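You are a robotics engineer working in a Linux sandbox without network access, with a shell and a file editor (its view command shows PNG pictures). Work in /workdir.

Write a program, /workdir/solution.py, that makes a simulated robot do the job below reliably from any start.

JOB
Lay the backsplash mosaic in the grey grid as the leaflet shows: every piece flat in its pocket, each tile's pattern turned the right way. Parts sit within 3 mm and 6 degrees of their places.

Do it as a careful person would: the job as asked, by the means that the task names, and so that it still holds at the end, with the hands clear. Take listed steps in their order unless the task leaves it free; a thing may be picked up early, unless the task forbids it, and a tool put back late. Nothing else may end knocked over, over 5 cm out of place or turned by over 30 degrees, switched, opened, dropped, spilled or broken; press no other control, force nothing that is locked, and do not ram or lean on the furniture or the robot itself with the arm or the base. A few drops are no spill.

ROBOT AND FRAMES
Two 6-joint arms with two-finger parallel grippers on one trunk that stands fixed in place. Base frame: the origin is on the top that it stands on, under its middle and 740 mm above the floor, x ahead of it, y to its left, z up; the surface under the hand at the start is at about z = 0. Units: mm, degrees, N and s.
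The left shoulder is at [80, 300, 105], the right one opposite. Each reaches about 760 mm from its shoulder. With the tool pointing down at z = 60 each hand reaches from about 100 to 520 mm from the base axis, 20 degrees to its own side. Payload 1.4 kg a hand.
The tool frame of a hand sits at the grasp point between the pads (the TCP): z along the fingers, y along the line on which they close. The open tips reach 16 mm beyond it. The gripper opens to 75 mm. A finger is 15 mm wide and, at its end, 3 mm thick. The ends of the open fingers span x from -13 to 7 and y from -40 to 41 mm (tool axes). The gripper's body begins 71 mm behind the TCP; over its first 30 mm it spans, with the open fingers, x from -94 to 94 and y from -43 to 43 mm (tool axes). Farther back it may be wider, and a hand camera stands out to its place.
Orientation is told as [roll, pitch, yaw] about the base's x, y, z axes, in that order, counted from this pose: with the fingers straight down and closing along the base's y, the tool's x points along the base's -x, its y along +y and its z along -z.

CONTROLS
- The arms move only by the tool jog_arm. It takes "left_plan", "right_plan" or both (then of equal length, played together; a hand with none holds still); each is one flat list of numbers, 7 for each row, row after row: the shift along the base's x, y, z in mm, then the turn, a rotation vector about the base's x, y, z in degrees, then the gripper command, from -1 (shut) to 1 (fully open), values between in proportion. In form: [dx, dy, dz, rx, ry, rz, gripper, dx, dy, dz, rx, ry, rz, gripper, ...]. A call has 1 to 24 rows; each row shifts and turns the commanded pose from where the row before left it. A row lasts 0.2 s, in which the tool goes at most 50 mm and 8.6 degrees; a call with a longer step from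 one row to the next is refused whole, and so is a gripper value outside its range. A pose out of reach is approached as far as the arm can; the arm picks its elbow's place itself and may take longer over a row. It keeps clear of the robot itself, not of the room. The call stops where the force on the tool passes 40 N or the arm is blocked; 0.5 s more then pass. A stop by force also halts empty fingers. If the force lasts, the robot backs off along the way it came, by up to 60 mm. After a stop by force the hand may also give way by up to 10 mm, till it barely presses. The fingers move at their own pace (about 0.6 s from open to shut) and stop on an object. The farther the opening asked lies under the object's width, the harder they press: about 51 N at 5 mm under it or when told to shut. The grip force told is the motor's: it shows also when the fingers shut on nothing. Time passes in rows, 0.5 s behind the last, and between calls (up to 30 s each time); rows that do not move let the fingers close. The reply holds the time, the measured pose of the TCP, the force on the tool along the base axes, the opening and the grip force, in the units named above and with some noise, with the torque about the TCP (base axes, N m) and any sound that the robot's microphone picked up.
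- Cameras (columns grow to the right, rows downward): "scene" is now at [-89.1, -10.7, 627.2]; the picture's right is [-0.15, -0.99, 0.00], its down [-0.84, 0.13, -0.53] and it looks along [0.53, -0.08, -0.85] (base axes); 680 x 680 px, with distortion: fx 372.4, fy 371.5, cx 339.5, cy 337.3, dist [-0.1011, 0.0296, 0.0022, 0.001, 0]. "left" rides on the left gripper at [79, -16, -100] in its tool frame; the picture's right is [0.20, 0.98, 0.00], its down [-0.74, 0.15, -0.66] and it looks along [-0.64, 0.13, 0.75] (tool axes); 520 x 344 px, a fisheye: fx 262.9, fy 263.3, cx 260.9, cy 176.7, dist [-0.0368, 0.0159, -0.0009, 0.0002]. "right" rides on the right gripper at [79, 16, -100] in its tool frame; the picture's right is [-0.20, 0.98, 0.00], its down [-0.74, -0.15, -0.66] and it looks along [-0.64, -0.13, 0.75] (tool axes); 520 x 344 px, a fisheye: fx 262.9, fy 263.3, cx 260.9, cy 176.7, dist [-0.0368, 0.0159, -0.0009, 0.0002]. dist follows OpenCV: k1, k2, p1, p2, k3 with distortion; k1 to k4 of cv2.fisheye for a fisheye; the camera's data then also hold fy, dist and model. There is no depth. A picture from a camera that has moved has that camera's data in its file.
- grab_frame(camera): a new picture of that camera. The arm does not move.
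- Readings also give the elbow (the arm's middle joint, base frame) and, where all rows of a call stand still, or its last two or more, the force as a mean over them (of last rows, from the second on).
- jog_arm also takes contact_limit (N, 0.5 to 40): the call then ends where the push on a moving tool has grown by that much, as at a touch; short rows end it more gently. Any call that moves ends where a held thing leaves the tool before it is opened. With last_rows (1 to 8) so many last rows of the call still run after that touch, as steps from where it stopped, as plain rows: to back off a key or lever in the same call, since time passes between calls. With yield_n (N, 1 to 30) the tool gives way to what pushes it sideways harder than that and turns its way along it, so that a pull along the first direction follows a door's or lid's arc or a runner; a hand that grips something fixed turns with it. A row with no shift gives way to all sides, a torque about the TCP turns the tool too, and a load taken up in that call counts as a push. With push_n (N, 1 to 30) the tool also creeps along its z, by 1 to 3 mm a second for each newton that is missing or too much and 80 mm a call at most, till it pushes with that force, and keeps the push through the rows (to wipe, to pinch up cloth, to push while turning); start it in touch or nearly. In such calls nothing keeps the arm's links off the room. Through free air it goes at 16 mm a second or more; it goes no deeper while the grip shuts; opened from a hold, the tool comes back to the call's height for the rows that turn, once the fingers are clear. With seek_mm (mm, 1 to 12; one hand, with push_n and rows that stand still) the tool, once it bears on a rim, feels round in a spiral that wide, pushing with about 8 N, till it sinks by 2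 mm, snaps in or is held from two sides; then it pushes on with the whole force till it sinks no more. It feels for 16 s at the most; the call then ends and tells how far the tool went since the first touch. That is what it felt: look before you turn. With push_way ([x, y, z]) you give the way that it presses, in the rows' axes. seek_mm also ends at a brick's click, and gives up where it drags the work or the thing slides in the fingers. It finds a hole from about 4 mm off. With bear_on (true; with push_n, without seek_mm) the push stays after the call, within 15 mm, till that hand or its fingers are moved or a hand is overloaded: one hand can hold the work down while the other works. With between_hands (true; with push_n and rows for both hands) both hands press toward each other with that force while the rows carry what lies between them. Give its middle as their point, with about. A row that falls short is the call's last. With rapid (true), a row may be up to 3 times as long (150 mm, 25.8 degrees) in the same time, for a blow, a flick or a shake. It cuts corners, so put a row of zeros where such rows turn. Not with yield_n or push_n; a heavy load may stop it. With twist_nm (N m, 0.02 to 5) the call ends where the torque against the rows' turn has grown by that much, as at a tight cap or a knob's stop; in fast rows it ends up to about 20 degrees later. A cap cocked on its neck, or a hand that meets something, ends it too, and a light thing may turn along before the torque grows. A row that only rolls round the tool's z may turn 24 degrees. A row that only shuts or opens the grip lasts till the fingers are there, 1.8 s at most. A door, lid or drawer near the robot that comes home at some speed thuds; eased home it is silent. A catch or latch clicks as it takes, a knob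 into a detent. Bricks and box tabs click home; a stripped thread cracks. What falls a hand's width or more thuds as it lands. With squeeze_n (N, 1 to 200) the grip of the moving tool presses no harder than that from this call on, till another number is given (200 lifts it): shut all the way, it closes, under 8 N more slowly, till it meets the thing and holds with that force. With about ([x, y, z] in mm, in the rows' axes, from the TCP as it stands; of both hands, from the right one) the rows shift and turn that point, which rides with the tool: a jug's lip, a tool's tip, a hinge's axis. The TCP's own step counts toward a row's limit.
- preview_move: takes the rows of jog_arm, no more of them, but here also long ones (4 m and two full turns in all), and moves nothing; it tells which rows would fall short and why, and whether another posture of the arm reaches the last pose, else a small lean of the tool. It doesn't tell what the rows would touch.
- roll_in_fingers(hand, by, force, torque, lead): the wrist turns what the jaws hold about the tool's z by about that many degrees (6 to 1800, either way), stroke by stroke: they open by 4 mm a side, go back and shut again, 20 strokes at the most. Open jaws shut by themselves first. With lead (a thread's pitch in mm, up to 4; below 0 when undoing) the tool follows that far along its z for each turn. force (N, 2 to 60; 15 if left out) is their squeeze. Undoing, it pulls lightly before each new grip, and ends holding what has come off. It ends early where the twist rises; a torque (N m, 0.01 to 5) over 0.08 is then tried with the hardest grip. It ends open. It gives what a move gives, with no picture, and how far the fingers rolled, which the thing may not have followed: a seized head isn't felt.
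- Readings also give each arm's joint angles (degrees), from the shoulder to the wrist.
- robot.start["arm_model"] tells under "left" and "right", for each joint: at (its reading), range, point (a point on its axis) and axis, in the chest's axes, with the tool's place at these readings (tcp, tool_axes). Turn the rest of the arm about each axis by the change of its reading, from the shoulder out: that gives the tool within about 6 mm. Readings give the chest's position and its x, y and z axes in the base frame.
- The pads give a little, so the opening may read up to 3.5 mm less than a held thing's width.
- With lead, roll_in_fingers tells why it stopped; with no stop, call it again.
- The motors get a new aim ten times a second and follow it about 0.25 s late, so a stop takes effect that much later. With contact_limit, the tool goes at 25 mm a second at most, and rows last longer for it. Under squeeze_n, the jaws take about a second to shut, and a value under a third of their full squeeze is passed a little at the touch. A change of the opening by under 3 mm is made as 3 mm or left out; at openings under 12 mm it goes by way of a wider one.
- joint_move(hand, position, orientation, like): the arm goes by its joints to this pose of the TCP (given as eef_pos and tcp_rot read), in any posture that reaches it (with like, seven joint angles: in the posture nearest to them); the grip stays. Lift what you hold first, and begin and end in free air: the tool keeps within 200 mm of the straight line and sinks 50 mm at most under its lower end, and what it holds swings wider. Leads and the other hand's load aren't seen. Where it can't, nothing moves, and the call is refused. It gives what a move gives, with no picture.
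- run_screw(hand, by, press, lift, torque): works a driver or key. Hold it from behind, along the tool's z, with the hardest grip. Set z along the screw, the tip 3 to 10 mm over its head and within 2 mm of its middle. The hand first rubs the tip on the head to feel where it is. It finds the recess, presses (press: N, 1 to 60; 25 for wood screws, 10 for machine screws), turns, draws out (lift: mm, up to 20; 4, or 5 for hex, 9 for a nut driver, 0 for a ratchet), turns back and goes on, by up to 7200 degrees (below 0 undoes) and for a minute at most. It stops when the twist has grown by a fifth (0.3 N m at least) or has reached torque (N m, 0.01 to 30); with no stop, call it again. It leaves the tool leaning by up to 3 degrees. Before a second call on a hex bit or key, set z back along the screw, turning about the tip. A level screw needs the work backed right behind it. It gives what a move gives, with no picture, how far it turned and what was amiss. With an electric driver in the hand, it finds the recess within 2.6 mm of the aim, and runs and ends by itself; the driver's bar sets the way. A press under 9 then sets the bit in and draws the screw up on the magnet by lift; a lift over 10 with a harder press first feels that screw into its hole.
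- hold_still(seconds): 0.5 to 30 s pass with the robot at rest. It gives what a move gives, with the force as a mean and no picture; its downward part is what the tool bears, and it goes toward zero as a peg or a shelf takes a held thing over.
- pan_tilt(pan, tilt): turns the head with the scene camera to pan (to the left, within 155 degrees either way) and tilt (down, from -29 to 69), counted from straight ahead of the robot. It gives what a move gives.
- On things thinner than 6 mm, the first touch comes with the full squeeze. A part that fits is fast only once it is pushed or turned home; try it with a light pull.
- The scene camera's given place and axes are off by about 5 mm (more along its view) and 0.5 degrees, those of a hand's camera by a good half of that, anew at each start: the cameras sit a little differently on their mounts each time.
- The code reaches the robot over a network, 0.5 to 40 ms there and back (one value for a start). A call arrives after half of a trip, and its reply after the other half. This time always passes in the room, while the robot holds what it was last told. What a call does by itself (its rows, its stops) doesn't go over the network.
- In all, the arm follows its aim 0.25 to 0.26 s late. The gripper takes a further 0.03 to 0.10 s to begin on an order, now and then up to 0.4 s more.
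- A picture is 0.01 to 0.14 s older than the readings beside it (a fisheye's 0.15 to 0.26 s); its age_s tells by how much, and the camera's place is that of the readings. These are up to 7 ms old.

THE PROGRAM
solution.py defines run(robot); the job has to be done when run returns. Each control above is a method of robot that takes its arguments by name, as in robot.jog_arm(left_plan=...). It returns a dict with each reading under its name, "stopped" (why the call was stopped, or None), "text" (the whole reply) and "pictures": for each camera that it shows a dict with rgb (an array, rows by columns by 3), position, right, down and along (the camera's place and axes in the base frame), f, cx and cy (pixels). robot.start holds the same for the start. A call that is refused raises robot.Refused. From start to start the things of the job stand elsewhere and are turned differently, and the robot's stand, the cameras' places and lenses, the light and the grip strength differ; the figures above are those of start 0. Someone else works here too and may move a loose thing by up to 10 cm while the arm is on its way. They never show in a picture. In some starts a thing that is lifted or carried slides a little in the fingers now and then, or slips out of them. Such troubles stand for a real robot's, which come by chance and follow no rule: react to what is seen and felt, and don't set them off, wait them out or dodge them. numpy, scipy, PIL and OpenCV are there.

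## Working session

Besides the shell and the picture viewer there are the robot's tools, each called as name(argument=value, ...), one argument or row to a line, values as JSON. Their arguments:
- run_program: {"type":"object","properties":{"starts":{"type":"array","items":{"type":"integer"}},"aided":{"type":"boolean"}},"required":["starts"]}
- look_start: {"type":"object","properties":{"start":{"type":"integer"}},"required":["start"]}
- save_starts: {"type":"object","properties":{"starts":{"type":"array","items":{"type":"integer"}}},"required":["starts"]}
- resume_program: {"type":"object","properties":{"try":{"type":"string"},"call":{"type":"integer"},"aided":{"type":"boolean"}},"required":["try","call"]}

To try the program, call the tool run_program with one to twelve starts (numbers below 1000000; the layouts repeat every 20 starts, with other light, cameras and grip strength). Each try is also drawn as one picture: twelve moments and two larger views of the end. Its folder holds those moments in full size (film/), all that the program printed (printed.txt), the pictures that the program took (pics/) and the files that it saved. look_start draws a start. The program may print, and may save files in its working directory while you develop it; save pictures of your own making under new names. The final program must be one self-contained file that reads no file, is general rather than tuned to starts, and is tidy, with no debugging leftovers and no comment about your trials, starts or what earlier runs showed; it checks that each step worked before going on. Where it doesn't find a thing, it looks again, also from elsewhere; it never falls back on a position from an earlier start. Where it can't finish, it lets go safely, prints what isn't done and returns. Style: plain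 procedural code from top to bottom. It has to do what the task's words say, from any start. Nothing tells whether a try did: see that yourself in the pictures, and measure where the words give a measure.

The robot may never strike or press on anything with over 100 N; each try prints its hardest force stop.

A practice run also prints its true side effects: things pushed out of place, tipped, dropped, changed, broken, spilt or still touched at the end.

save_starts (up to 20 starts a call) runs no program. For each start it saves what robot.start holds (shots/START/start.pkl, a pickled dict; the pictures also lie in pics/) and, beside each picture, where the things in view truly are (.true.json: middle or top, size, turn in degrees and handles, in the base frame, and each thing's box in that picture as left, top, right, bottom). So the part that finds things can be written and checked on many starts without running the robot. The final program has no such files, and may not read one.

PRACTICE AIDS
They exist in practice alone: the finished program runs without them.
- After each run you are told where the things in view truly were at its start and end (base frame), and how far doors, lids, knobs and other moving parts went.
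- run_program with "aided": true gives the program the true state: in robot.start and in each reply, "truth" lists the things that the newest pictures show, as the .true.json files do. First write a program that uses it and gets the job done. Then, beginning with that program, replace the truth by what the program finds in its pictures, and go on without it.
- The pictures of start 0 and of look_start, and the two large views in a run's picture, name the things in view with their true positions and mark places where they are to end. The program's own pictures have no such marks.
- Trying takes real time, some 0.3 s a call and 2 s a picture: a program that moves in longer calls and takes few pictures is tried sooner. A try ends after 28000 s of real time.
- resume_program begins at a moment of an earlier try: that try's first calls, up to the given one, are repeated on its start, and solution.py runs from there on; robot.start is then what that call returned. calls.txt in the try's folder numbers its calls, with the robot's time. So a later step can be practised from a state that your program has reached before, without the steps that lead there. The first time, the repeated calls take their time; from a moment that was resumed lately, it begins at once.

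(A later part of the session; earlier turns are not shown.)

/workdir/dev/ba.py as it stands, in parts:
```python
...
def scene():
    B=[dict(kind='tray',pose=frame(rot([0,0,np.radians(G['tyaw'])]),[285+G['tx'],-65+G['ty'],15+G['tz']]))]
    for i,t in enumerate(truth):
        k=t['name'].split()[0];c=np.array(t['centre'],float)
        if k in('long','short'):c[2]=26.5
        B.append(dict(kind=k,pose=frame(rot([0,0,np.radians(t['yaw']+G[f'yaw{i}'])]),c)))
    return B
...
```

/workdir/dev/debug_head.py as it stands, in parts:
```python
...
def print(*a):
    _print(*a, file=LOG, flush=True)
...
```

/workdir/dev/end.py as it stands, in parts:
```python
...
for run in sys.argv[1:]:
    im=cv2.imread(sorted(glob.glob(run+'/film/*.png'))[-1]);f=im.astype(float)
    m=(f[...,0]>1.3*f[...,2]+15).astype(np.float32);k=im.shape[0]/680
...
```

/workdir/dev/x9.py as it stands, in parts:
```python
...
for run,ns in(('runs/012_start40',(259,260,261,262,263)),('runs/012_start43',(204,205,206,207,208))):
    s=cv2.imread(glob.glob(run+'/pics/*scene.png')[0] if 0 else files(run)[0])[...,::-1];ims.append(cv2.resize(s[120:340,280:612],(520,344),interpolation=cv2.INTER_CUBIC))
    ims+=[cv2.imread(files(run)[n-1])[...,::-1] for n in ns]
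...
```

View /workdir/pics/a.png

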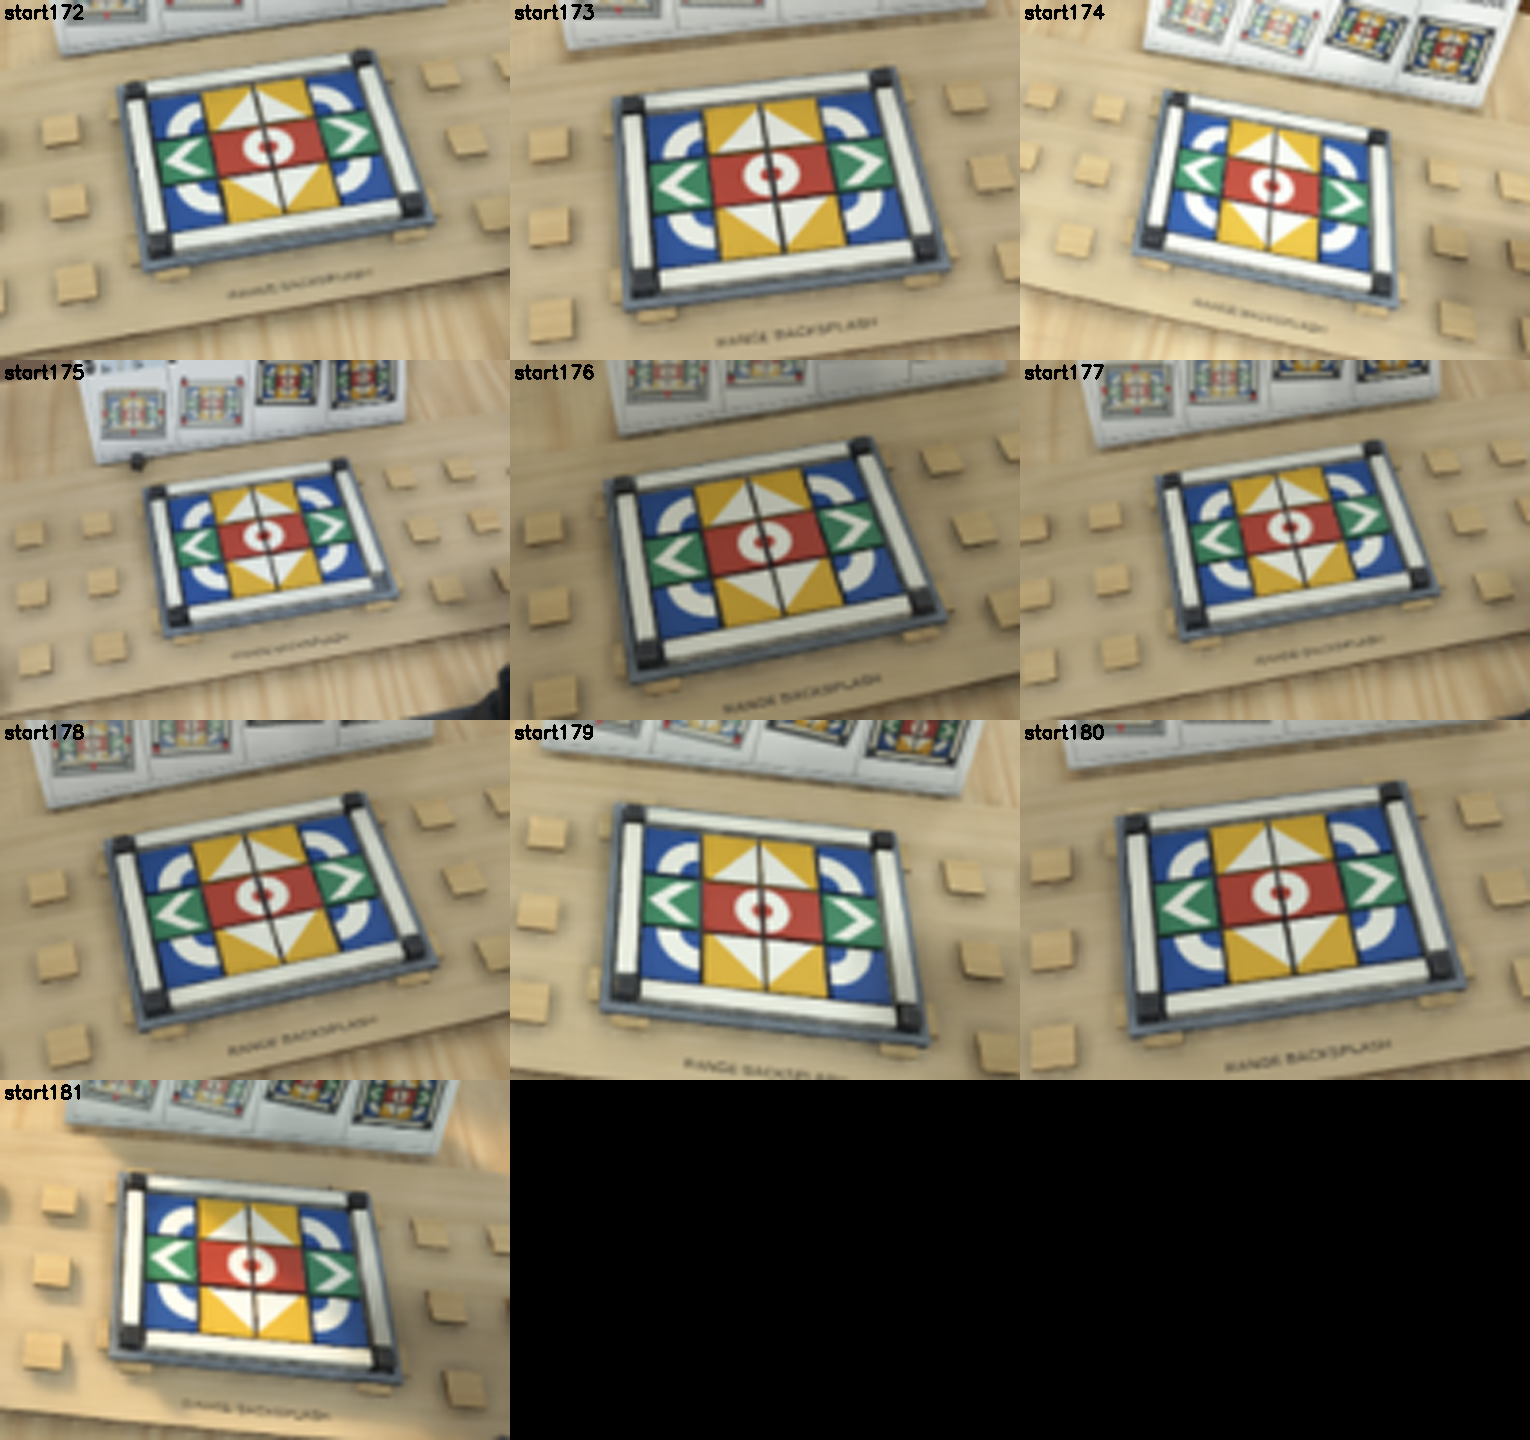

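View /workdir/runs/032_start175/film.png

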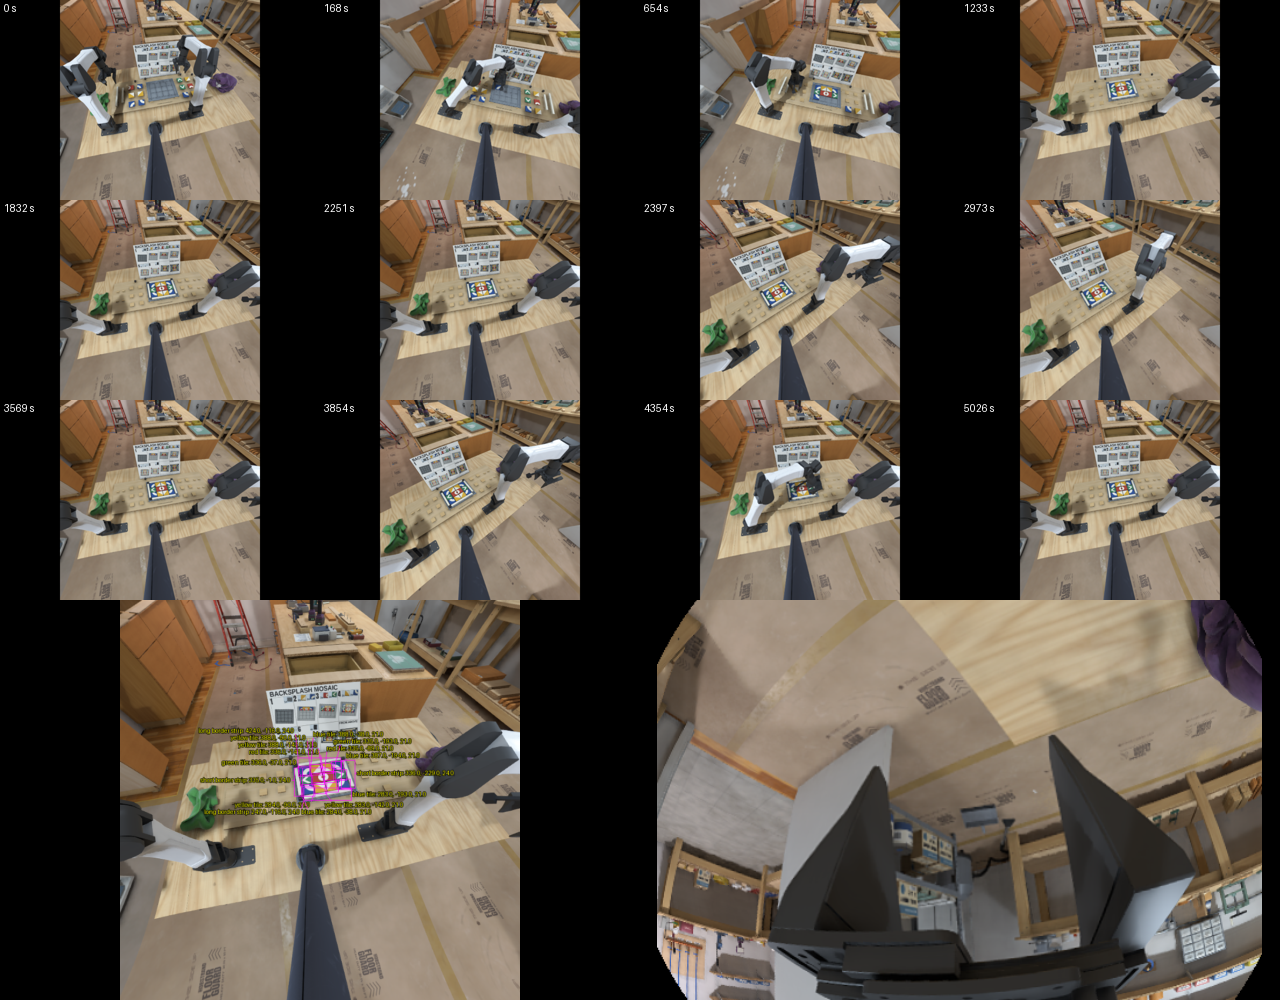

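```bash
cd /workdir; python3 - <<'E'
import cv2,numpy as np,glob,os
r='runs/032_start175'
fs=sorted(glob.glob(r+'/film/*.png'));print(fs)
ims=[]
a=cv2.imread(r+'/pics/000_scene.png');print(a.shape)
fs=sorted(glob.glob(r+'/pics/*scene.png'),key=lambda f:int(os.path.basename(f).split('_')[0]));print([os.path.basename(f) for f in fs])
for f in fs[:8]:
    im=cv2.imread(f)[170:400,170:520];im=cv2.resize(im,None,fx=1.2,fy=1.2,interpolation=cv2.INTER_CUBIC);cv2.putText(im,os.path.basename(f),(5,20),0,0.6,(255,0,255),2);ims.append(im)
cv2.imwrite('pics/a.png',np.vstack([np.hstack(ims[i:i+4]) for i in (0,4)]))
E
sed -n 285,690p src/d_job.py
```

```text
['runs/032_start175/film/00_0s.png', 'runs/032_start175/film/01_168s.png', 'runs/032_start175/film/02_654s.png', 'runs/032_start175/film/03_1233s.png', 'runs/032_start175/film/04_1832s.png', 'runs/032_start175/film/05_2251s.png', 'runs/032_start175/film/06_2397s.png', 'runs/032_start175/film/07_2973s.png', 'runs/032_start175/film/08_3569s.png', 'runs/032_start175/film/09_3854s.png', 'runs/032_start175/film/10_4354s.png', 'runs/032_start175/film/11_5026s.png']
(680, 680, 3)
['000_scene.png', '010_scene.png', '013_scene.png', '017_scene.png', '020_scene.png', '735_scene.png', '738_scene.png', '741_scene.png', '868_scene.png', '871_scene.png', '951_scene.png', '1047_scene.png', '1050_scene.png', '1090_scene.png', '1093_scene.png', '1132_scene.png', '1135_scene.png', '1174_scene.png', '1177_scene.png', '1376_scene.png', '1379_scene.png', '1418_scene.png', '1497_scene.png', '1500_scene.png', '1538_scene.png', '1577_scene.png', '1580_scene.png', '1619_scene.png', '1658_scene.png', '1854_scene.png']
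    return poses[:4]


def top_first(job, piece, pose):
    """A toppled piece's new pose, with x pointing to its top. A piece tips over the way it moves, or off the board."""
    grid = job['things'][0]['pose']
    place, inner = apply(inverse(grid), pose[:3, 3])[:2], np.array(BOARD_OUTSIDE) - 10
    way = grid[:3, :2] @ (place - np.clip(place, -inner, inner))
    if piece['kind'] == 'toppled' and piece['examined']:
        way = piece['pose'][:3, 0]
    elif not way.any():
        way = (pose - piece['pose'])[:3, 3]
    return pose @ level_pose((0, 0, 0), 180 * (pose[:3, 0] @ way < 0))


def effort(arm, place):
    return np.linalg.norm(arm['points'][0] - place) + 0.3 * np.linalg.norm(tool_pose(arm)[:3, 3] - place)


def measure_strip(job, piece):
    """Look at a strip from all sides to settle its length, since from afar an end may be hidden or lie in shade."""
    along, slides, place = np.arange(-182, 183, 4), np.arange(-72, 73, 4), raised(piece['pose'], 20)[:3, 3]
    for arm in sorted(ready_arms(job), key=lambda arm: effort(arm, place)):
        covers = [strip_cover(view, piece['pose'], along) for view in look_round(job, arm, place, 5)]
        if len(covers) > 1:
            cover = np.sum(covers, 0) / np.maximum(np.count_nonzero(covers, 0), 1)
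            fits = {kind: 4 * (np.abs(along - slides[:, None]) < SIZE[kind][0] / 2) @ cover for kind in STRIPS}
            kind = max(STRIPS, key=lambda kind: fits[kind].max())
            print('   MEASURE', piece['kind'], piece['pose'][:2, 3].round(), {k: (round(f.max()), slides[f.argmax()]) for k, f in fits.items()}, len(covers), job['shots'], ''.join('#' if c > 0.5 else '+' if c > 0 else ' ' if c == 0 else '-' if c > -0.5 else '.' for c in cover))  # DEBUG
            if fits[kind].max() > max(100, fits[piece['kind']].max() + 12):
                piece.update(kind=kind, pose=piece['pose'] @ pose_of((slides[fits[kind].argmax()], 0, 0)))
            break
    piece['measured'] = True


def examine(job, piece):
    """Look at a piece from several sides and find how it lies. It is forgotten if it isn't found there or nearby."""
    things = others(job, piece)
    for arm in sorted(ready_arms(job), key=lambda arm: effort(arm, piece['pose'][:3, 3])):
        for _ in range(3):
            place = raised(piece['pose'], 12 * (piece['kind'] in STRIPS))[:3, 3]
            views = look_round(job, arm, place, 5 if piece['kind'] in CORNERS else 3)
            if len(views) < 2:
                break
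            share, kind, pose = best_fit(views, things, piece['kind'], piece['pose'])
            good = 1.1 if kind in CORNERS else 0.75
            guesses = sightings(job, views, piece) if share < good and kind not in STRIPS else []
            seeds = [(views, guess, 0.03) for guess in guesses]
            # Far from the grid the pictures may disagree, so that one alone tells more.
            seeds += [([view], piece['pose'], 0.2) for view in views if kind in TILES and not view['located']]
            for pictures, guess, doubt in seeds:
                if share < good:
                    fit = best_fit(pictures, things, piece['kind'], guess)
                    if fit[0] > share + doubt and not is_twin(job, piece, fit[2]):
                        share, kind, pose = fit
            moved = np.linalg.norm((pose - piece['pose'])[:2, 3])
            print('   examine', kind, round(share, 2), difference(pose, piece['pose']), pose[:3, 3], round(tilt_of(pose), 1), [v['number'] for v in views], [v['located'] for v in views])  # DEBUG
            tell_truth(job, arm, pose, views)  # DEBUG
            if share < 0.45:
                break
            piece.update(kind=kind, pose=top_first(job, piece, pose) if kind == 'toppled' else pose, examined=True)
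            if moved < 30:
                if share > 0.6:
                    return True
                break
    give_up_on(job, piece)
    return False


# ---------------------------------------------------------------- choosing piece, arm and grip

def wide(job, kind, tool):
    """The opening at which the fingers leave a piece in full view, or less if the leaflet is too near this grip."""
    gaps = np.linspace(62 if kind in CORNERS else OPEN, SIZE[kind][1] + 14, 4)
    bearable = max(-3, intrusion(job, raised(tool, 14), gaps[-1]) + 1)
    return next(gap for gap in gaps if intrusion(job, raised(tool, 14), gap) <= bearable)


def grip_of(kind, yaw, lean):
    """The tool's pose in a piece's frame. The tips take only its top; a strip's end comes to lie under the camera."""
    depth = (4.0 if kind in TILES else 7.5) - 3.2 * abs(np.sin(np.radians(lean)))
    along = 60 - SIZE[kind][0] / 2 if kind in STRIPS else 0
    return pointing_down(apply(level_pose((0, 0, -depth), yaw), (along, 0, 0)), yaw, lean) @ pose_of(-np.array(TIP))


def width_in(kind, grip):
    return np.abs(grip[:2, 1]).round() @ SIZE[kind][:2]


def tool_on(piece, grip):
    """The tool's pose for a grip. It doesn't follow the sideways tilt of a narrow piece, which the pads will right."""
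    tool = piece['pose'] @ grip
    roll = 0 if piece['kind'] in TILES else np.degrees(np.arcsin(tool[2, 1]))
    return motion_about(apply(tool, TIP), np.r_[0, 0, 0, roll * unit(np.cross((0, 0, 1), tool[:3, 1]))]) @ tool


def finger_room(tool, least, most, things):
    """The least height of the fingers above these things while they move between two openings."""
    points = [(x, side * (gap / 2 + out), z) for side in (-1, 1) for gap in np.linspace(least, most, 4)
              for back, thick, z in ((-8, 4.5, 16), (-15, 6, 6)) for x in np.linspace(back, 7, 5) for out in (1, thick)]
    points = apply(tool, points)
    return np.min(points[:, 2] - heights_under(points, things))


def approach(job, piece, grip):
    """How the fingers get at a piece between its neighbours: the cost, the opening and the tool's pose."""
    width, things, tool = width_in(piece['kind'], grip), others(job, piece), tool_on(piece, grip)
    options = []
    for air in (14, 8, 4):
        lift = max(0, 0.5 - finger_room(tool, width, width + air + 2, things))
        cost = 0.5 * (14 - air) + 2 * lift if lift < (1.5 if piece['kind'] in TILES else 4.6) else np.inf
        options.append((cost, width + air, raised(tool, lift)))
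    return min(options, key=lambda option: option[0])


def release_height(job, piece, tool):
    """How far above this pose the tool has to stay for its fingers to open clear of the neighbours."""
    width = SIZE[piece['kind']][1]
    return max(0, 1 - finger_room(tool, width, width + 8, others(job, piece)))


def grip_costs(job, thing, picking):
    """The cost of each grip (arm, lean, yaw) on a loose piece, or on one at the place where it is let go."""
    kind, costs = thing['kind'], {}
    for yaw, lean in product((0, 90, 180, 270), (0, -7, 7, -14, 14, -22, 22, -30, 30, -38, 38)):
        if kind in STRIPS and yaw % 180 or kind not in CORNERS and abs(lean) > 30:
            continue
        grip = grip_of(kind, yaw, lean)
        extra, _, tool = approach(job, thing, grip)
        if not picking:
            tool = thing['pose'] @ grip
            extra = 0.3 * release_height(job, thing, tool)
        opening = wide(job, kind, tool)
        for arm in ready_arms(job):
            cost = extra + (lean / 10) ** 2 + 0.2 * (OPEN - opening)
            for height, gap in ((0, SIZE[kind][1] + 14), (14, opening), (HOVER, opening)):
                cost += 0.7 * strain(job, arm, raised(tool, height), gap) if cost < np.inf else 0
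            if cost < np.inf:
                costs[arm['name'], lean, yaw] = cost
    return costs


def make_plan(job, cost, piece, key, end, target=None, spot=None):
    """A plan to take a piece with a grip (arm, lean, yaw) to a target in the grid or to a free spot.

    The tool ends at the given pose. What has been tried before is less promising.
    """
    name, lean, yaw = key
    return dict(cost=cost + 3 * len(piece['tried']) + 6 * piece['tried'].count((name, yaw)), piece=piece,
                tag=(name, lean, yaw, round(float(cost), 1)),  # DEBUG
                key=(name, yaw), grip=grip_of(piece['kind'], yaw, lean), end=end, target=target, spot=spot, rolls=False,
                arm=next(arm for arm in job['arms'] if arm['name'] == name))


def direct_plans(job, pocket):
    """Ways to fill a pocket, with the piece that suits it when all of its kind are shared out."""
    kind = pocket['kind']
    candidates = [piece for piece in loose(job) if piece['kind'] == kind]
    pockets = [pocket] + [p for p in job['pockets'] if p['kind'] == kind and not p['piece'] and p is not pocket]
    picks = [grip_costs(job, piece, True) for piece in candidates]
    drops = [grip_costs(job, p, False) for p in pockets]

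    def pairings(pick, drop):
        return [(a + b, key, end[2] - key[2]) for (key, a), (end, b) in product(pick.items(), drop.items())
                if key[:2] == end[:2] and (end[2] - key[2]) % SYMMETRY[kind] == 0]

    table = [[pairings(pick, drop) for pick in picks] for drop in drops]
    costs = np.array([[min(min(ways)[0], 200) if ways else 300 for ways in row] for row in table])
    plans = []
    for index, piece in enumerate(candidates):
        rest = np.delete(costs[1:], index, axis=1)
        for cost, key, turn in table[0][index]:
            target = pocket['pose'] @ level_pose((0, 0, 0), turn)
            plans.append(make_plan(job, cost + rest[linear_sum_assignment(rest)].sum(), piece, key,
                                   target @ grip_of(kind, key[2], key[1]), target=target))
    return plans


def free_spots(job, piece):
    """The nearest free places where a piece of this size has lain; for a corner piece also the middle row of tiles."""
    kind, rest = upright(piece['kind']), others(job, piece)[2:]
    spots = [dict(spot, kind=kind) for spot in job['spots']
             if SIZE[spot['kind']] == SIZE[kind] and not any(overlap(spot, other) for other in rest)]
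    spots.sort(key=lambda spot: np.linalg.norm((spot['pose'] - piece['pose'])[:2, 3]))
    tiles = [pocket['pose'] for pocket in job['pockets'][4:8] if pocket['piece'] and kind == 'corner']
    return spots[:4 - len(tiles)] + [dict(kind=kind, pose=raised(tile, SIZE[kind][2])) for tile in tiles]


def tipping(costs):
    """Those of the grips on a toppled piece with which the hand leans far over its top."""
    return {key: cost for key, cost in costs.items() if grip_of('toppled', key[2], key[1])[0, 2] < -0.3}


def relay_plans(job, piece):
    """Ways to set a piece down at a free spot.

    A toppled piece is taken with the hand leaning over its top and let go with it leaning the other way, so that it
    tips upright. Where the hand can't lean so, the piece is first laid down turned another way.
    """
    picks, ways, toppled = grip_costs(job, piece, True), [], piece['kind'] == 'toppled'
    for spot in free_spots(job, piece):
        pairs = product((tipping(picks) if toppled else picks).items(), grip_costs(job, spot, False).items())
        ways += [(a + b, key, spot, end) for (key, a), (end, b) in pairs
                 if end[0] == key[0] and (abs(end[1] - key[1]) >= 60 if toppled else end[1] == key[1])]
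        for turn in (0, 90, 180, 270) if toppled else ():
            turned = spot['pose'] @ level_pose((0, 0, SIZE['toppled'][2] - SIZE['corner'][2]), turn)
            lying = dict(kind='toppled', pose=turned)
            drops = grip_costs(job, lying, False)
            onward = 25 + min(tipping(drops).values(), default=np.inf)
            ways += [(picks[key] + drops[key] + onward, key, lying, key) for key in drops if key in picks]
    return [make_plan(job, cost, piece, key, spot['pose'] @ grip_of(spot['kind'], yaw, lean), spot=spot)
            for cost, key, spot, (_, lean, yaw) in ways if cost < np.inf]


def roll_plans(job, piece):
    """Ways to set a strip that lies on its side down on the laid tiles, leaning so far that it tips upright."""
    kind, level, plans = piece['kind'], FLOOR + SIZE[TILES[0]][2], []
    picks, side = grip_costs(job, piece, True), np.sign(piece['top'] @ piece['pose'][:3, 1])
    # These places keep the strip's edge out of the joints between the tiles.
    for x, y, yaw in [*product((-52, 0, 52), (-26, 26), (0, 180)), *product((-52, 0, 52), (0,), (90, 270))]:
        pose = job['things'][0]['pose'] @ level_pose((x, y, level + SIZE[kind][2] - FLOOR), yaw)
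        if heights_under(apply(pose, filled(corners_of(kind), 24)), others(job, piece)).max() > level + 1:
            continue
        for key, way in product((key for key in picks if abs(key[1]) < 20), (-1, 1)):
            grip = grip_of(kind, key[2], key[1])
            end = standing_on(dict(piece, grip=grip), pose @ pose_of(turn=(60 * way, 0, 0)) @ grip, level)
            plan = make_plan(job, picks[key] + 30 * (way == -side), piece, key, end, spot=dict(kind=kind, pose=pose))
            for height in (0, HOVER):
                plan['cost'] += strain(job, plan['arm'], raised(end, height), SIZE[kind][1] + 8)
            plans += [dict(plan, rolls=True)] if plan['cost'] < 120 else []
    return plans


def allowed(job, arm, poses):
    """Ask the robot whether the arm can come down to these poses without meeting itself."""
    make_room(job, arm)
    for pose in poses:
        above, down = solve(arm, raised(pose, HOVER)), solve(arm, pose)
        keys = list(np.linspace(arm['aim'], above, 13)[1:]) + [down]
        try:
            text = job['robot'].preview_move(**rows_through(arm, keys)[0])['text']
        except job['robot'].Refused:
            return False
        if 'fall short' in text:
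            print('   preview', pose[:3, 3], text[:200])  # DEBUG
            return False
    return True


def plans_by_rank(job, pocket, candidates):
    """Lists of plans for these pieces: to right a rolled strip, to fill the pocket, and to set a piece down anew."""
    for piece in candidates:
        if piece['rolled']:
            yield roll_plans(job, piece)
    yield [plan for plan in direct_plans(job, pocket) if any(plan['piece'] is piece for piece in candidates)]
    for piece in candidates:
        yield relay_plans(job, piece)


def choose_plan(job, pocket):
    """The best thing to do next for a pocket, or None. Pieces that lie in the grid or on others are taken first."""
    def in_the_way(piece):
        return in_grid(job, piece) or any(overlap(piece, p) > 0.1 for p in loose(job) if p is not piece)

    candidates = [piece for piece in loose(job) if overlap(piece, pocket) > 0.1]
    candidates = candidates or list(filter(in_the_way, loose(job, pocket['kind']))) or loose(job, pocket['kind'])
    for plans in plans_by_rank(job, pocket, candidates):
        for plan in sorted(plans, key=lambda plan: plan['cost'])[:20]:
            if allowed(job, plan['arm'], (approach(job, plan['piece'], plan['grip'])[2], plan['end'])):
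                return plan
    return None


# ---------------------------------------------------------------- handling a piece

def holds(arm):
    return -3.8 < arm['gap'] - arm['width'] < 1


def standing_on(piece, tool, level):
    """This pose of the tool, raised or lowered so that its load comes down to this level."""
    return raised(tool, level - lowest(piece, tool))


def vantage(job, arm, kind, tool, height):
    """A pose above a grip from which the camera, which sits off to one side, sees both sides of the piece alike."""
    aside, half = arm['mount'][1, 3], SIZE[kind][1] / 2 - 8
    above, gap = raised(tool, height), wide(job, kind, tool)
    shifted = above @ pose_of((0, np.clip(aside, -half, half) - aside, 0))
    return shifted if strain(job, arm, shifted, gap) < strain(job, arm, above, gap) + 6 else above


def notice_roll(job, arm, piece):
    """Whether the strip between the fingers turns out to lie on its side, which makes it a millimetre narrower.

    Its top then most likely faces away from the higher ground that it rolled off.
    """
    if piece['rolled'] or piece['kind'] not in STRIPS or not -3 < arm['gap'] - arm['width'] < -1.35:
        return False
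    stands = [dict(spot, pose=raised(spot['pose'], -SIZE[spot['kind']][2])) for spot in job['spots']]
    beside = [apply(piece['pose'], footprint(piece['kind']) + (0, 20 * side, 0)) for side in (-1, 1)]
    right, left = (heights_under(points, others(job, piece) + stands).mean() for points in beside)
    piece.update(rolled=True, top=5 * piece['top'] + (right - left) * piece['pose'][:3, 1])
    print('   ON ITS SIDE', arm['gap'], piece['top'])  # DEBUG
    return True


def pick(job, arm, piece, grip):
    """Take a piece and lift it. False if it wasn't where it was thought to be, or didn't come along."""
    kind, was, things = piece['kind'], piece['pose'], others(job, piece)
    tool, arm['width'] = tool_on(piece, grip), width_in(kind, grip)
    rise(job, arm, CARRY + 25)
    anchor(job, arm)
    if not move(job, arm, vantage(job, arm, kind, tool, max(HOVER, CARRY + 30 - tool[2, 3])), wide(job, kind, tool), 1):
        return False
    if not piece['examined'] or not (kind in CORNERS or in_grid(job, piece) or tilt_of(was) > 3):
        if not locate(job, look(job, arm), piece) and not piece['examined']:
            return False
    change = difference(piece['pose'], was)
    cost, _, tool = approach(job, piece, grip)
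    cost += strain(job, arm, tool, SIZE[kind][1] + 14)
    if np.linalg.norm(change[:2]) > 25 or abs(change[5]) > 25 or cost == np.inf:
        return False
    gap = wide(job, kind, tool)
    height = 14 + max(0, -finger_room(tool, SIZE[kind][1], gap + 24, things) - 9)
    if not move(job, arm, vantage(job, arm, kind, tool, height), gap, 2):
        return False
    doubt = 0.3 if piece['examined'] and in_grid(job, piece) else 1
    covariance = doubt ** 2 * spread(2, 2, 1 if kind in TILES else 0.2, 0.5, 0.5, 2)
    pose, share = refine([look(job, arm)], things, kind, piece['pose'], covariance, (6 * doubt + 0.5, 3, 2, 2))
    print('   close', round(share, 2), difference(pose, piece['pose']), pose[:3, 3], round(tilt_of(pose), 1))  # DEBUG
    if share < (0.3 if kind in STRIPS and piece['examined'] else 0.5):
        return False
    piece['pose'] = pose
    cost, opening, tool = approach(job, piece, grip)
    if cost == np.inf or not (move(job, arm, raised(tool, 13), opening) and settle(job, arm, tool, 0.6)):
        return False
    set_fingers(job, arm, 0)
    if not holds(arm) or notice_roll(job, arm, piece):
        print('   empty', arm['gap'])  # DEBUG
        set_fingers(job, arm, opening)
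        return False
    if not piece['tried'] and not in_grid(job, piece) and tilt_of(pose) < 3:
        job['spots'].append(dict(kind=kind, pose=level_pose(pose[:3, 3], yaw_of(pose))))
    # The pads centre and square the piece; along them it stays as it lay.
    off = difference(inverse(tool_pose(arm)) @ pose, inverse(grip))
    in_hand = motion_about(inverse(grip)[:3, 3], off * (1, 0, 1, 0, 1, 0)) @ inverse(grip)
    arm['held'], piece['grip'], piece['taken'], piece['source'] = piece, inverse(in_hand), inverse(in_hand), pose
    return move(job, arm, standing_on(piece, tool_pose(arm), max(CARRY, pose[2, 3] + 3)))


def see_in_hand(job, arm, view, anew=False):
    """Measure how the held piece sits between the fingers. False if it is gone or can't be made out.

    Anew, it is also looked for where it would be after sliding.
    """
    piece, tool = arm['held'], tool_pose(arm)
    if not holds(arm):
        return False
    kind, was, about_tips = piece['kind'], inverse(piece['taken']), np.eye(6)
    about_tips[:3, 3:] = np.radians(np.cross(np.eye(3), was[:3, 3] - TIP)).T
    axes = np.kron(np.eye(2), tool[:3, :3]) @ about_tips

    def fit(slide, sigmas, reaches):
        guess = tool @ motion_about(np.array(TIP), np.array([slide[0], 0, slide[1], 0, slide[2], 0])) @ was
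        guess = slid_to_end(view, kind, guess, 10 if anew else 4) if kind in STRIPS else guess
        pose, share = refine([view], others(job, piece), kind, guess, axes @ sigmas @ axes.T, reaches)
        return slid_to_end(view, kind, pose, 4) if kind in STRIPS else pose, share

    if kind in CORNERS:
        # Little shows of a black piece between black fingers, so only a clearly better fit counts.
        pose, share = fit((0, 0, 0), spread(1.5, 0.3, 0.2, 0.5, 1, 0.3), ()) if anew else (None, 0)
        if anew: print('   hand', round(share, 2), round(fit((0, 0, 0), spread(0.2, 0.3, 0.2, 0.5, 1, 0.3), ())[1], 2), difference(inverse(tool) @ pose, was), 'gap', arm['gap'])  # DEBUG
        if share > 0.55 and share > fit((0, 0, 0), spread(0.2, 0.3, 0.2, 0.5, 1, 0.3), ())[1] + 0.1:
            piece['pose'], piece['grip'] = pose, inverse(pose) @ tool
        return True
    depth = (1.2 if anew else 0.6) if kind in TILES else 0.2
    pose, share = fit((0, 0, 0), spread(1.5, 0.3, depth, 0.5, 1, 0.3), (6, 4, 2, 2))
    print('   hand', anew, round(share, 2), difference(inverse(tool) @ pose, was), 'gap', arm['gap'])  # DEBUG
    if anew and share < 0.75:
        slides = product((0, -6, 6), (0, 4), (0, -12, 12))
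        fits = [fit(slide, spread(3, 0.3, 2, 0.5, 6, 0.3), (8, 6, 4, 2, 2)) for slide in slides]
        pose, share = max(fits + [(pose, share + 0.15)], key=lambda fitted: fitted[1])
        print('   slid?', round(share, 2), difference(inverse(tool) @ pose, was))  # DEBUG
    # A share of nought means that no edge stands out against this background, which tells nothing new.
    seen = share > (0.55 if kind in TILES else 0.4)
    if seen:
        piece['pose'], piece['grip'] = pose, inverse(pose) @ tool
        piece['taken'] = piece['grip'] if anew else piece['taken']
    return seen or share == 0


def miss_of(kind, pose, target):
    """How far a piece's lower corners lie from their places in the pocket: along it, across it and above it."""
    return apply(inverse(target) @ turned_towards(pose, target, SYMMETRY[kind]), corners_of(kind)) - corners_of(kind)


def play_used(kind, pose, target):
    """The share of the pocket's play that a piece at this pose takes up."""
    play = (1.4, 1.4) if kind in TILES else (1.4, 2.2) if kind in STRIPS else (2.2, 2.2)
    return np.max(np.abs(miss_of(kind, pose, target)[:, :2]) / play)


def lower(job, arm, target):
    """Bring the held piece down to just over its pocket, steering by the camera. False if that couldn't be done."""
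    piece = arm['held']
```

View /workdir/pics/a.png

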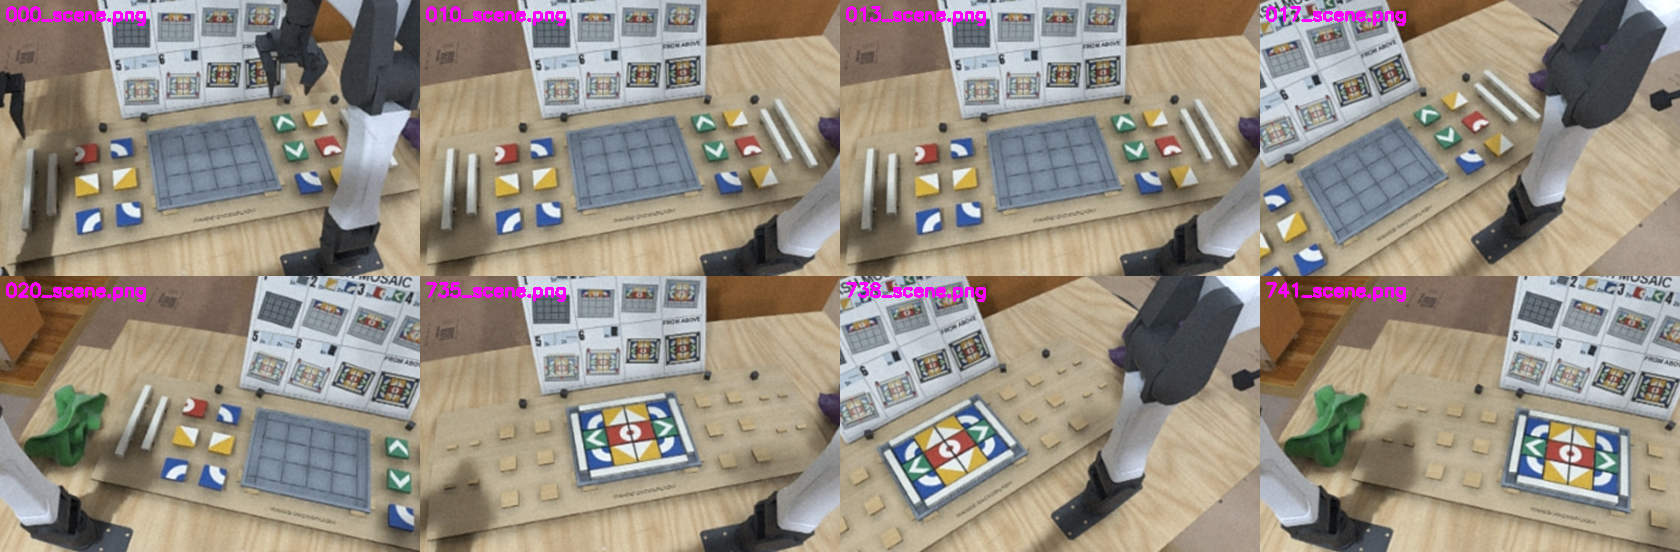

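```bash
cd /workdir; python3 - <<'E'
import cv2,numpy as np,glob,os
r='runs/032_start175'
fs=sorted(glob.glob(r+'/pics/*.png'),key=lambda f:int(os.path.basename(f).split('_')[0]))
fs=[f for f in fs if 742<=int(os.path.basename(f).split('_')[0])<=1135]
print(len(fs),' '.join(os.path.basename(f)[:-4].replace('_left','L').replace('_right','R').replace('_scene','S') for f in fs))
ims=[]
for f in fs[::3][:48]:
    im=cv2.resize(cv2.imread(f),(260,172),interpolation=cv2.INTER_AREA);cv2.putText(im,os.path.basename(f)[:-4],(5,15),0,0.5,(255,0,255),2);ims.append(im)
while len(ims)%6:ims.append(ims[0]*0)
cv2.imwrite('pics/a.png',np.vstack([np.hstack(ims[i:i+6]) for i in range(0,len(ims),6)]))
E
sed -n 225,286p src/d_job.py; ls dev; ls shots | tr '\n' ' '
```

```text
114 745R 749R 751R 753R 755R 762L 765L 767L 771L 773L 781R 785R 787R 790R 792R 795R 797R 799R 801R 803R 812L 814L 816L 818L 820L 822L 834R 844R 846R 849R 853R 855R 857R 859R 861R 868S 871S 875R 879R 881R 883R 885R 892L 895L 897L 899L 901L 903L 914R 926R 928R 930R 935R 937R 939R 941R 945R 951S 955R 959R 961R 963R 965R 968R 970R 972R 974R 976R 985L 987L 989L 991L 993L 995L 998L 1000L 1003L 1010L 1019L 1021L 1027L 1032L 1034L 1036L 1038L 1040L 1047S 1050S 1054R 1058R 1060R 1062R 1064R 1071L 1073L 1076L 1078L 1080L 1082L 1090S 1093S 1097R 1101R 1103R 1105R 1107R 1114L 1116L 1118L 1120L 1122L 1124L 1132S 1135S
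        make_room(job, arm)
        rise(job, arm, max(64, place[2] + 30))
    return [look(job, arm) for _, pose in sorted(stations) if move(job, arm, pose, OPEN, 2)]


def corner_fits(views, things, was, pose):
    """Fits of a corner piece that stands or lies on its side, level or tilted. The unlikelier ones are marked down."""
    ground = np.median(heights_under(apply(pose, footprint('corner')), things))
    for kind, turn in (('corner', 0), ('toppled', 0), ('toppled', 90)):
        doubt = 0.17 * (kind == 'toppled' != was)
        flat = level_pose(np.r_[pose[:2, 3], ground + SIZE[kind][2]], yaw_of(pose) + turn)
        flat, share = refine(views, things, kind, flat, spread(3.5, 3.5, 0.3 if ground == FLOOR else 1.5, 0.1, 0.1, 12))
        yield share - doubt, kind, flat
        for guess in (flat, pose @ level_pose((0, 0, 0), turn)):
            tilted, share = refine(views, things, kind, guess, spread(2.5, 2.5, 2.5, 13, 13, 6))
            yield share - doubt - (0.06 if ground > BOARD else 0.15), kind, tilted


def strip_fits(views, things, kind, pose):
    """Fits of a strip that lies flat or tilted to a side. The latter are marked down."""
    for roll in (0, -14, 14):
        guess, axes = pose @ pose_of(turn=(roll, 0, 0)), np.kron(np.eye(2), pose[:3, :3])
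        covariance = axes @ spread(1.5, 1.5, 1.5, 6 if roll else 1.5, 1.5, 1) @ axes.T
        fitted, share = refine(views, things, kind, guess, covariance, (3, 2, 2))
        yield share - 0.1 * (roll != 0), fitted


def best_fit(views, things, kind, pose):
    """Fit a piece that may lie anyhow near this pose. Gives how well it fits, its kind and its pose."""
    if kind in CORNERS:
        return max(corner_fits(views, things, kind, pose), key=lambda fit: fit[0])
    if kind in STRIPS:
        pose, score = find_strip(views, things, kind, pose)
        share, pose = max(strip_fits(views, things, kind, pose), key=lambda fit: fit[0])
        print('   strip', round(score, 2), round(share, 2))  # DEBUG
        return min(score + 0.3, share + 0.2), kind, pose
    changes, fits = np.diag([4, 4, 7, 14, 14, 6]), []
    for change in np.vstack([np.zeros(6), changes, -changes]):
        guess = pose @ pose_of(change[:3], change[3:])
        fitted, share = refine(views, things, kind, guess, spread(4, 4, 4, 7, 7, 6), (7, 5, 3, 2, 2))
        fits.append((share, kind, fitted))
        if share > 0.85:
            break
    return max(fits, key=lambda fit: fit[0])


def sightings(job, views, piece):
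    """Likely poses of a piece, best first. Where two pictures show it, the lines of sight tell its height."""
    seen = [(score, pose, view['pose'][:3, 3]) for view in views for score, pose in candidates_in(job, view, piece)[:2]]
    found = [(score, pose) for score, pose, _ in seen if score > 0.4]
    for (score, pose, eye), (other_score, other, other_eye) in combinations(sorted(seen, key=lambda s: -s[0]), 2):
        rays = np.c_[pose[:3, 3] - eye, other_eye - other[:3, 3]]
        lengths = np.linalg.lstsq(rays, other_eye - eye, rcond=None)[0]
        place, gap = eye + lengths[0] * rays[:, 0], other_eye - eye - rays @ lengths
        if np.linalg.norm(gap) < 5 and 5 < place[2] < 65:
            found.append((score + 0.4 * other_score, level_pose(place + gap / 2, yaw_of(pose))))
    poses = []
    for _, pose in sorted(found, key=lambda match: -match[0]):
        if all(np.abs(difference(pose, turned_towards(p, pose, SYMMETRY[piece['kind']]))).max() > 5 for p in poses):
            poses.append(pose)
    return poses[:4]

again.py
an1.py
an10.py
an11.py
an12.py
an13.py
an14.py
an15.py
an16.py
an17.py
an18.py
an19.py
an2.py
an3.py
an4.py
an5.py
an6.py
an7.py
an8.py
an9.py
ba.pkl
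ba.py
brief.py
brief.sh
build.py
cases.py
cr.py
crop.py
cube.py
cube2.py
cube3.py
data2.py
data3.py
data4.py
debug_head.py
dip.py
end.py
exam.py
fin.py
fing.py
gaps.py
heads.pkl
heads.py
hist.py
k1.py
k10.py
k11.py
k12.py
k2.py
k3.py
k4.py
k5.py
k6.py
k7.py
k8.py
k9.py
kin.py
kin0.py
last.py
lib.py
names.py
newstrip.py
poses0.pkl
q1.py
q2.py
q3.pkl
q3.py
q4.py
q5.py
q6.py
q7.py
r1.py
r2.py
r3.py
r4.py
r5.py
r6.py
r7.py
r8.py
r9.py
rounds.py
s1.py
s2.py
s3.py
s4.py
s5.py
s6.py
sheet.py
show.py
stress1.txt
stress2.txt
stress3.txt
strips.pkl
sub.py
t1.py
t10.py
t2.py
t3.py
t4.py
t5.py
t6.py
t7.py
t7b.py
t8.py
t9.py
tee.py
tee2.py
u1.py
u2.py
u3.py
v1.py
v2.py
v3.py
vis.py
vis0.py
w1.py
world.py
x1.py
x10.py
x11.py
x12.py
x2.py
x3.py
x4.py
x5.py
x6.py
x7.py
x8.py
x9.py
y1.py
y10.py
y11.py
y12.py
y13.py
y14.py
y2.py
y3.py
y4.py
y5.py
y6.py
y7.py
y8.py
y9.py
z1.py
z2.py
z3.py
z4.py
z5.py
z6.py
z7.py
z8.py
0 1 10 11 12 13 14 15 16 17 18 19 2 3 4 5 6 7 8 9 
```

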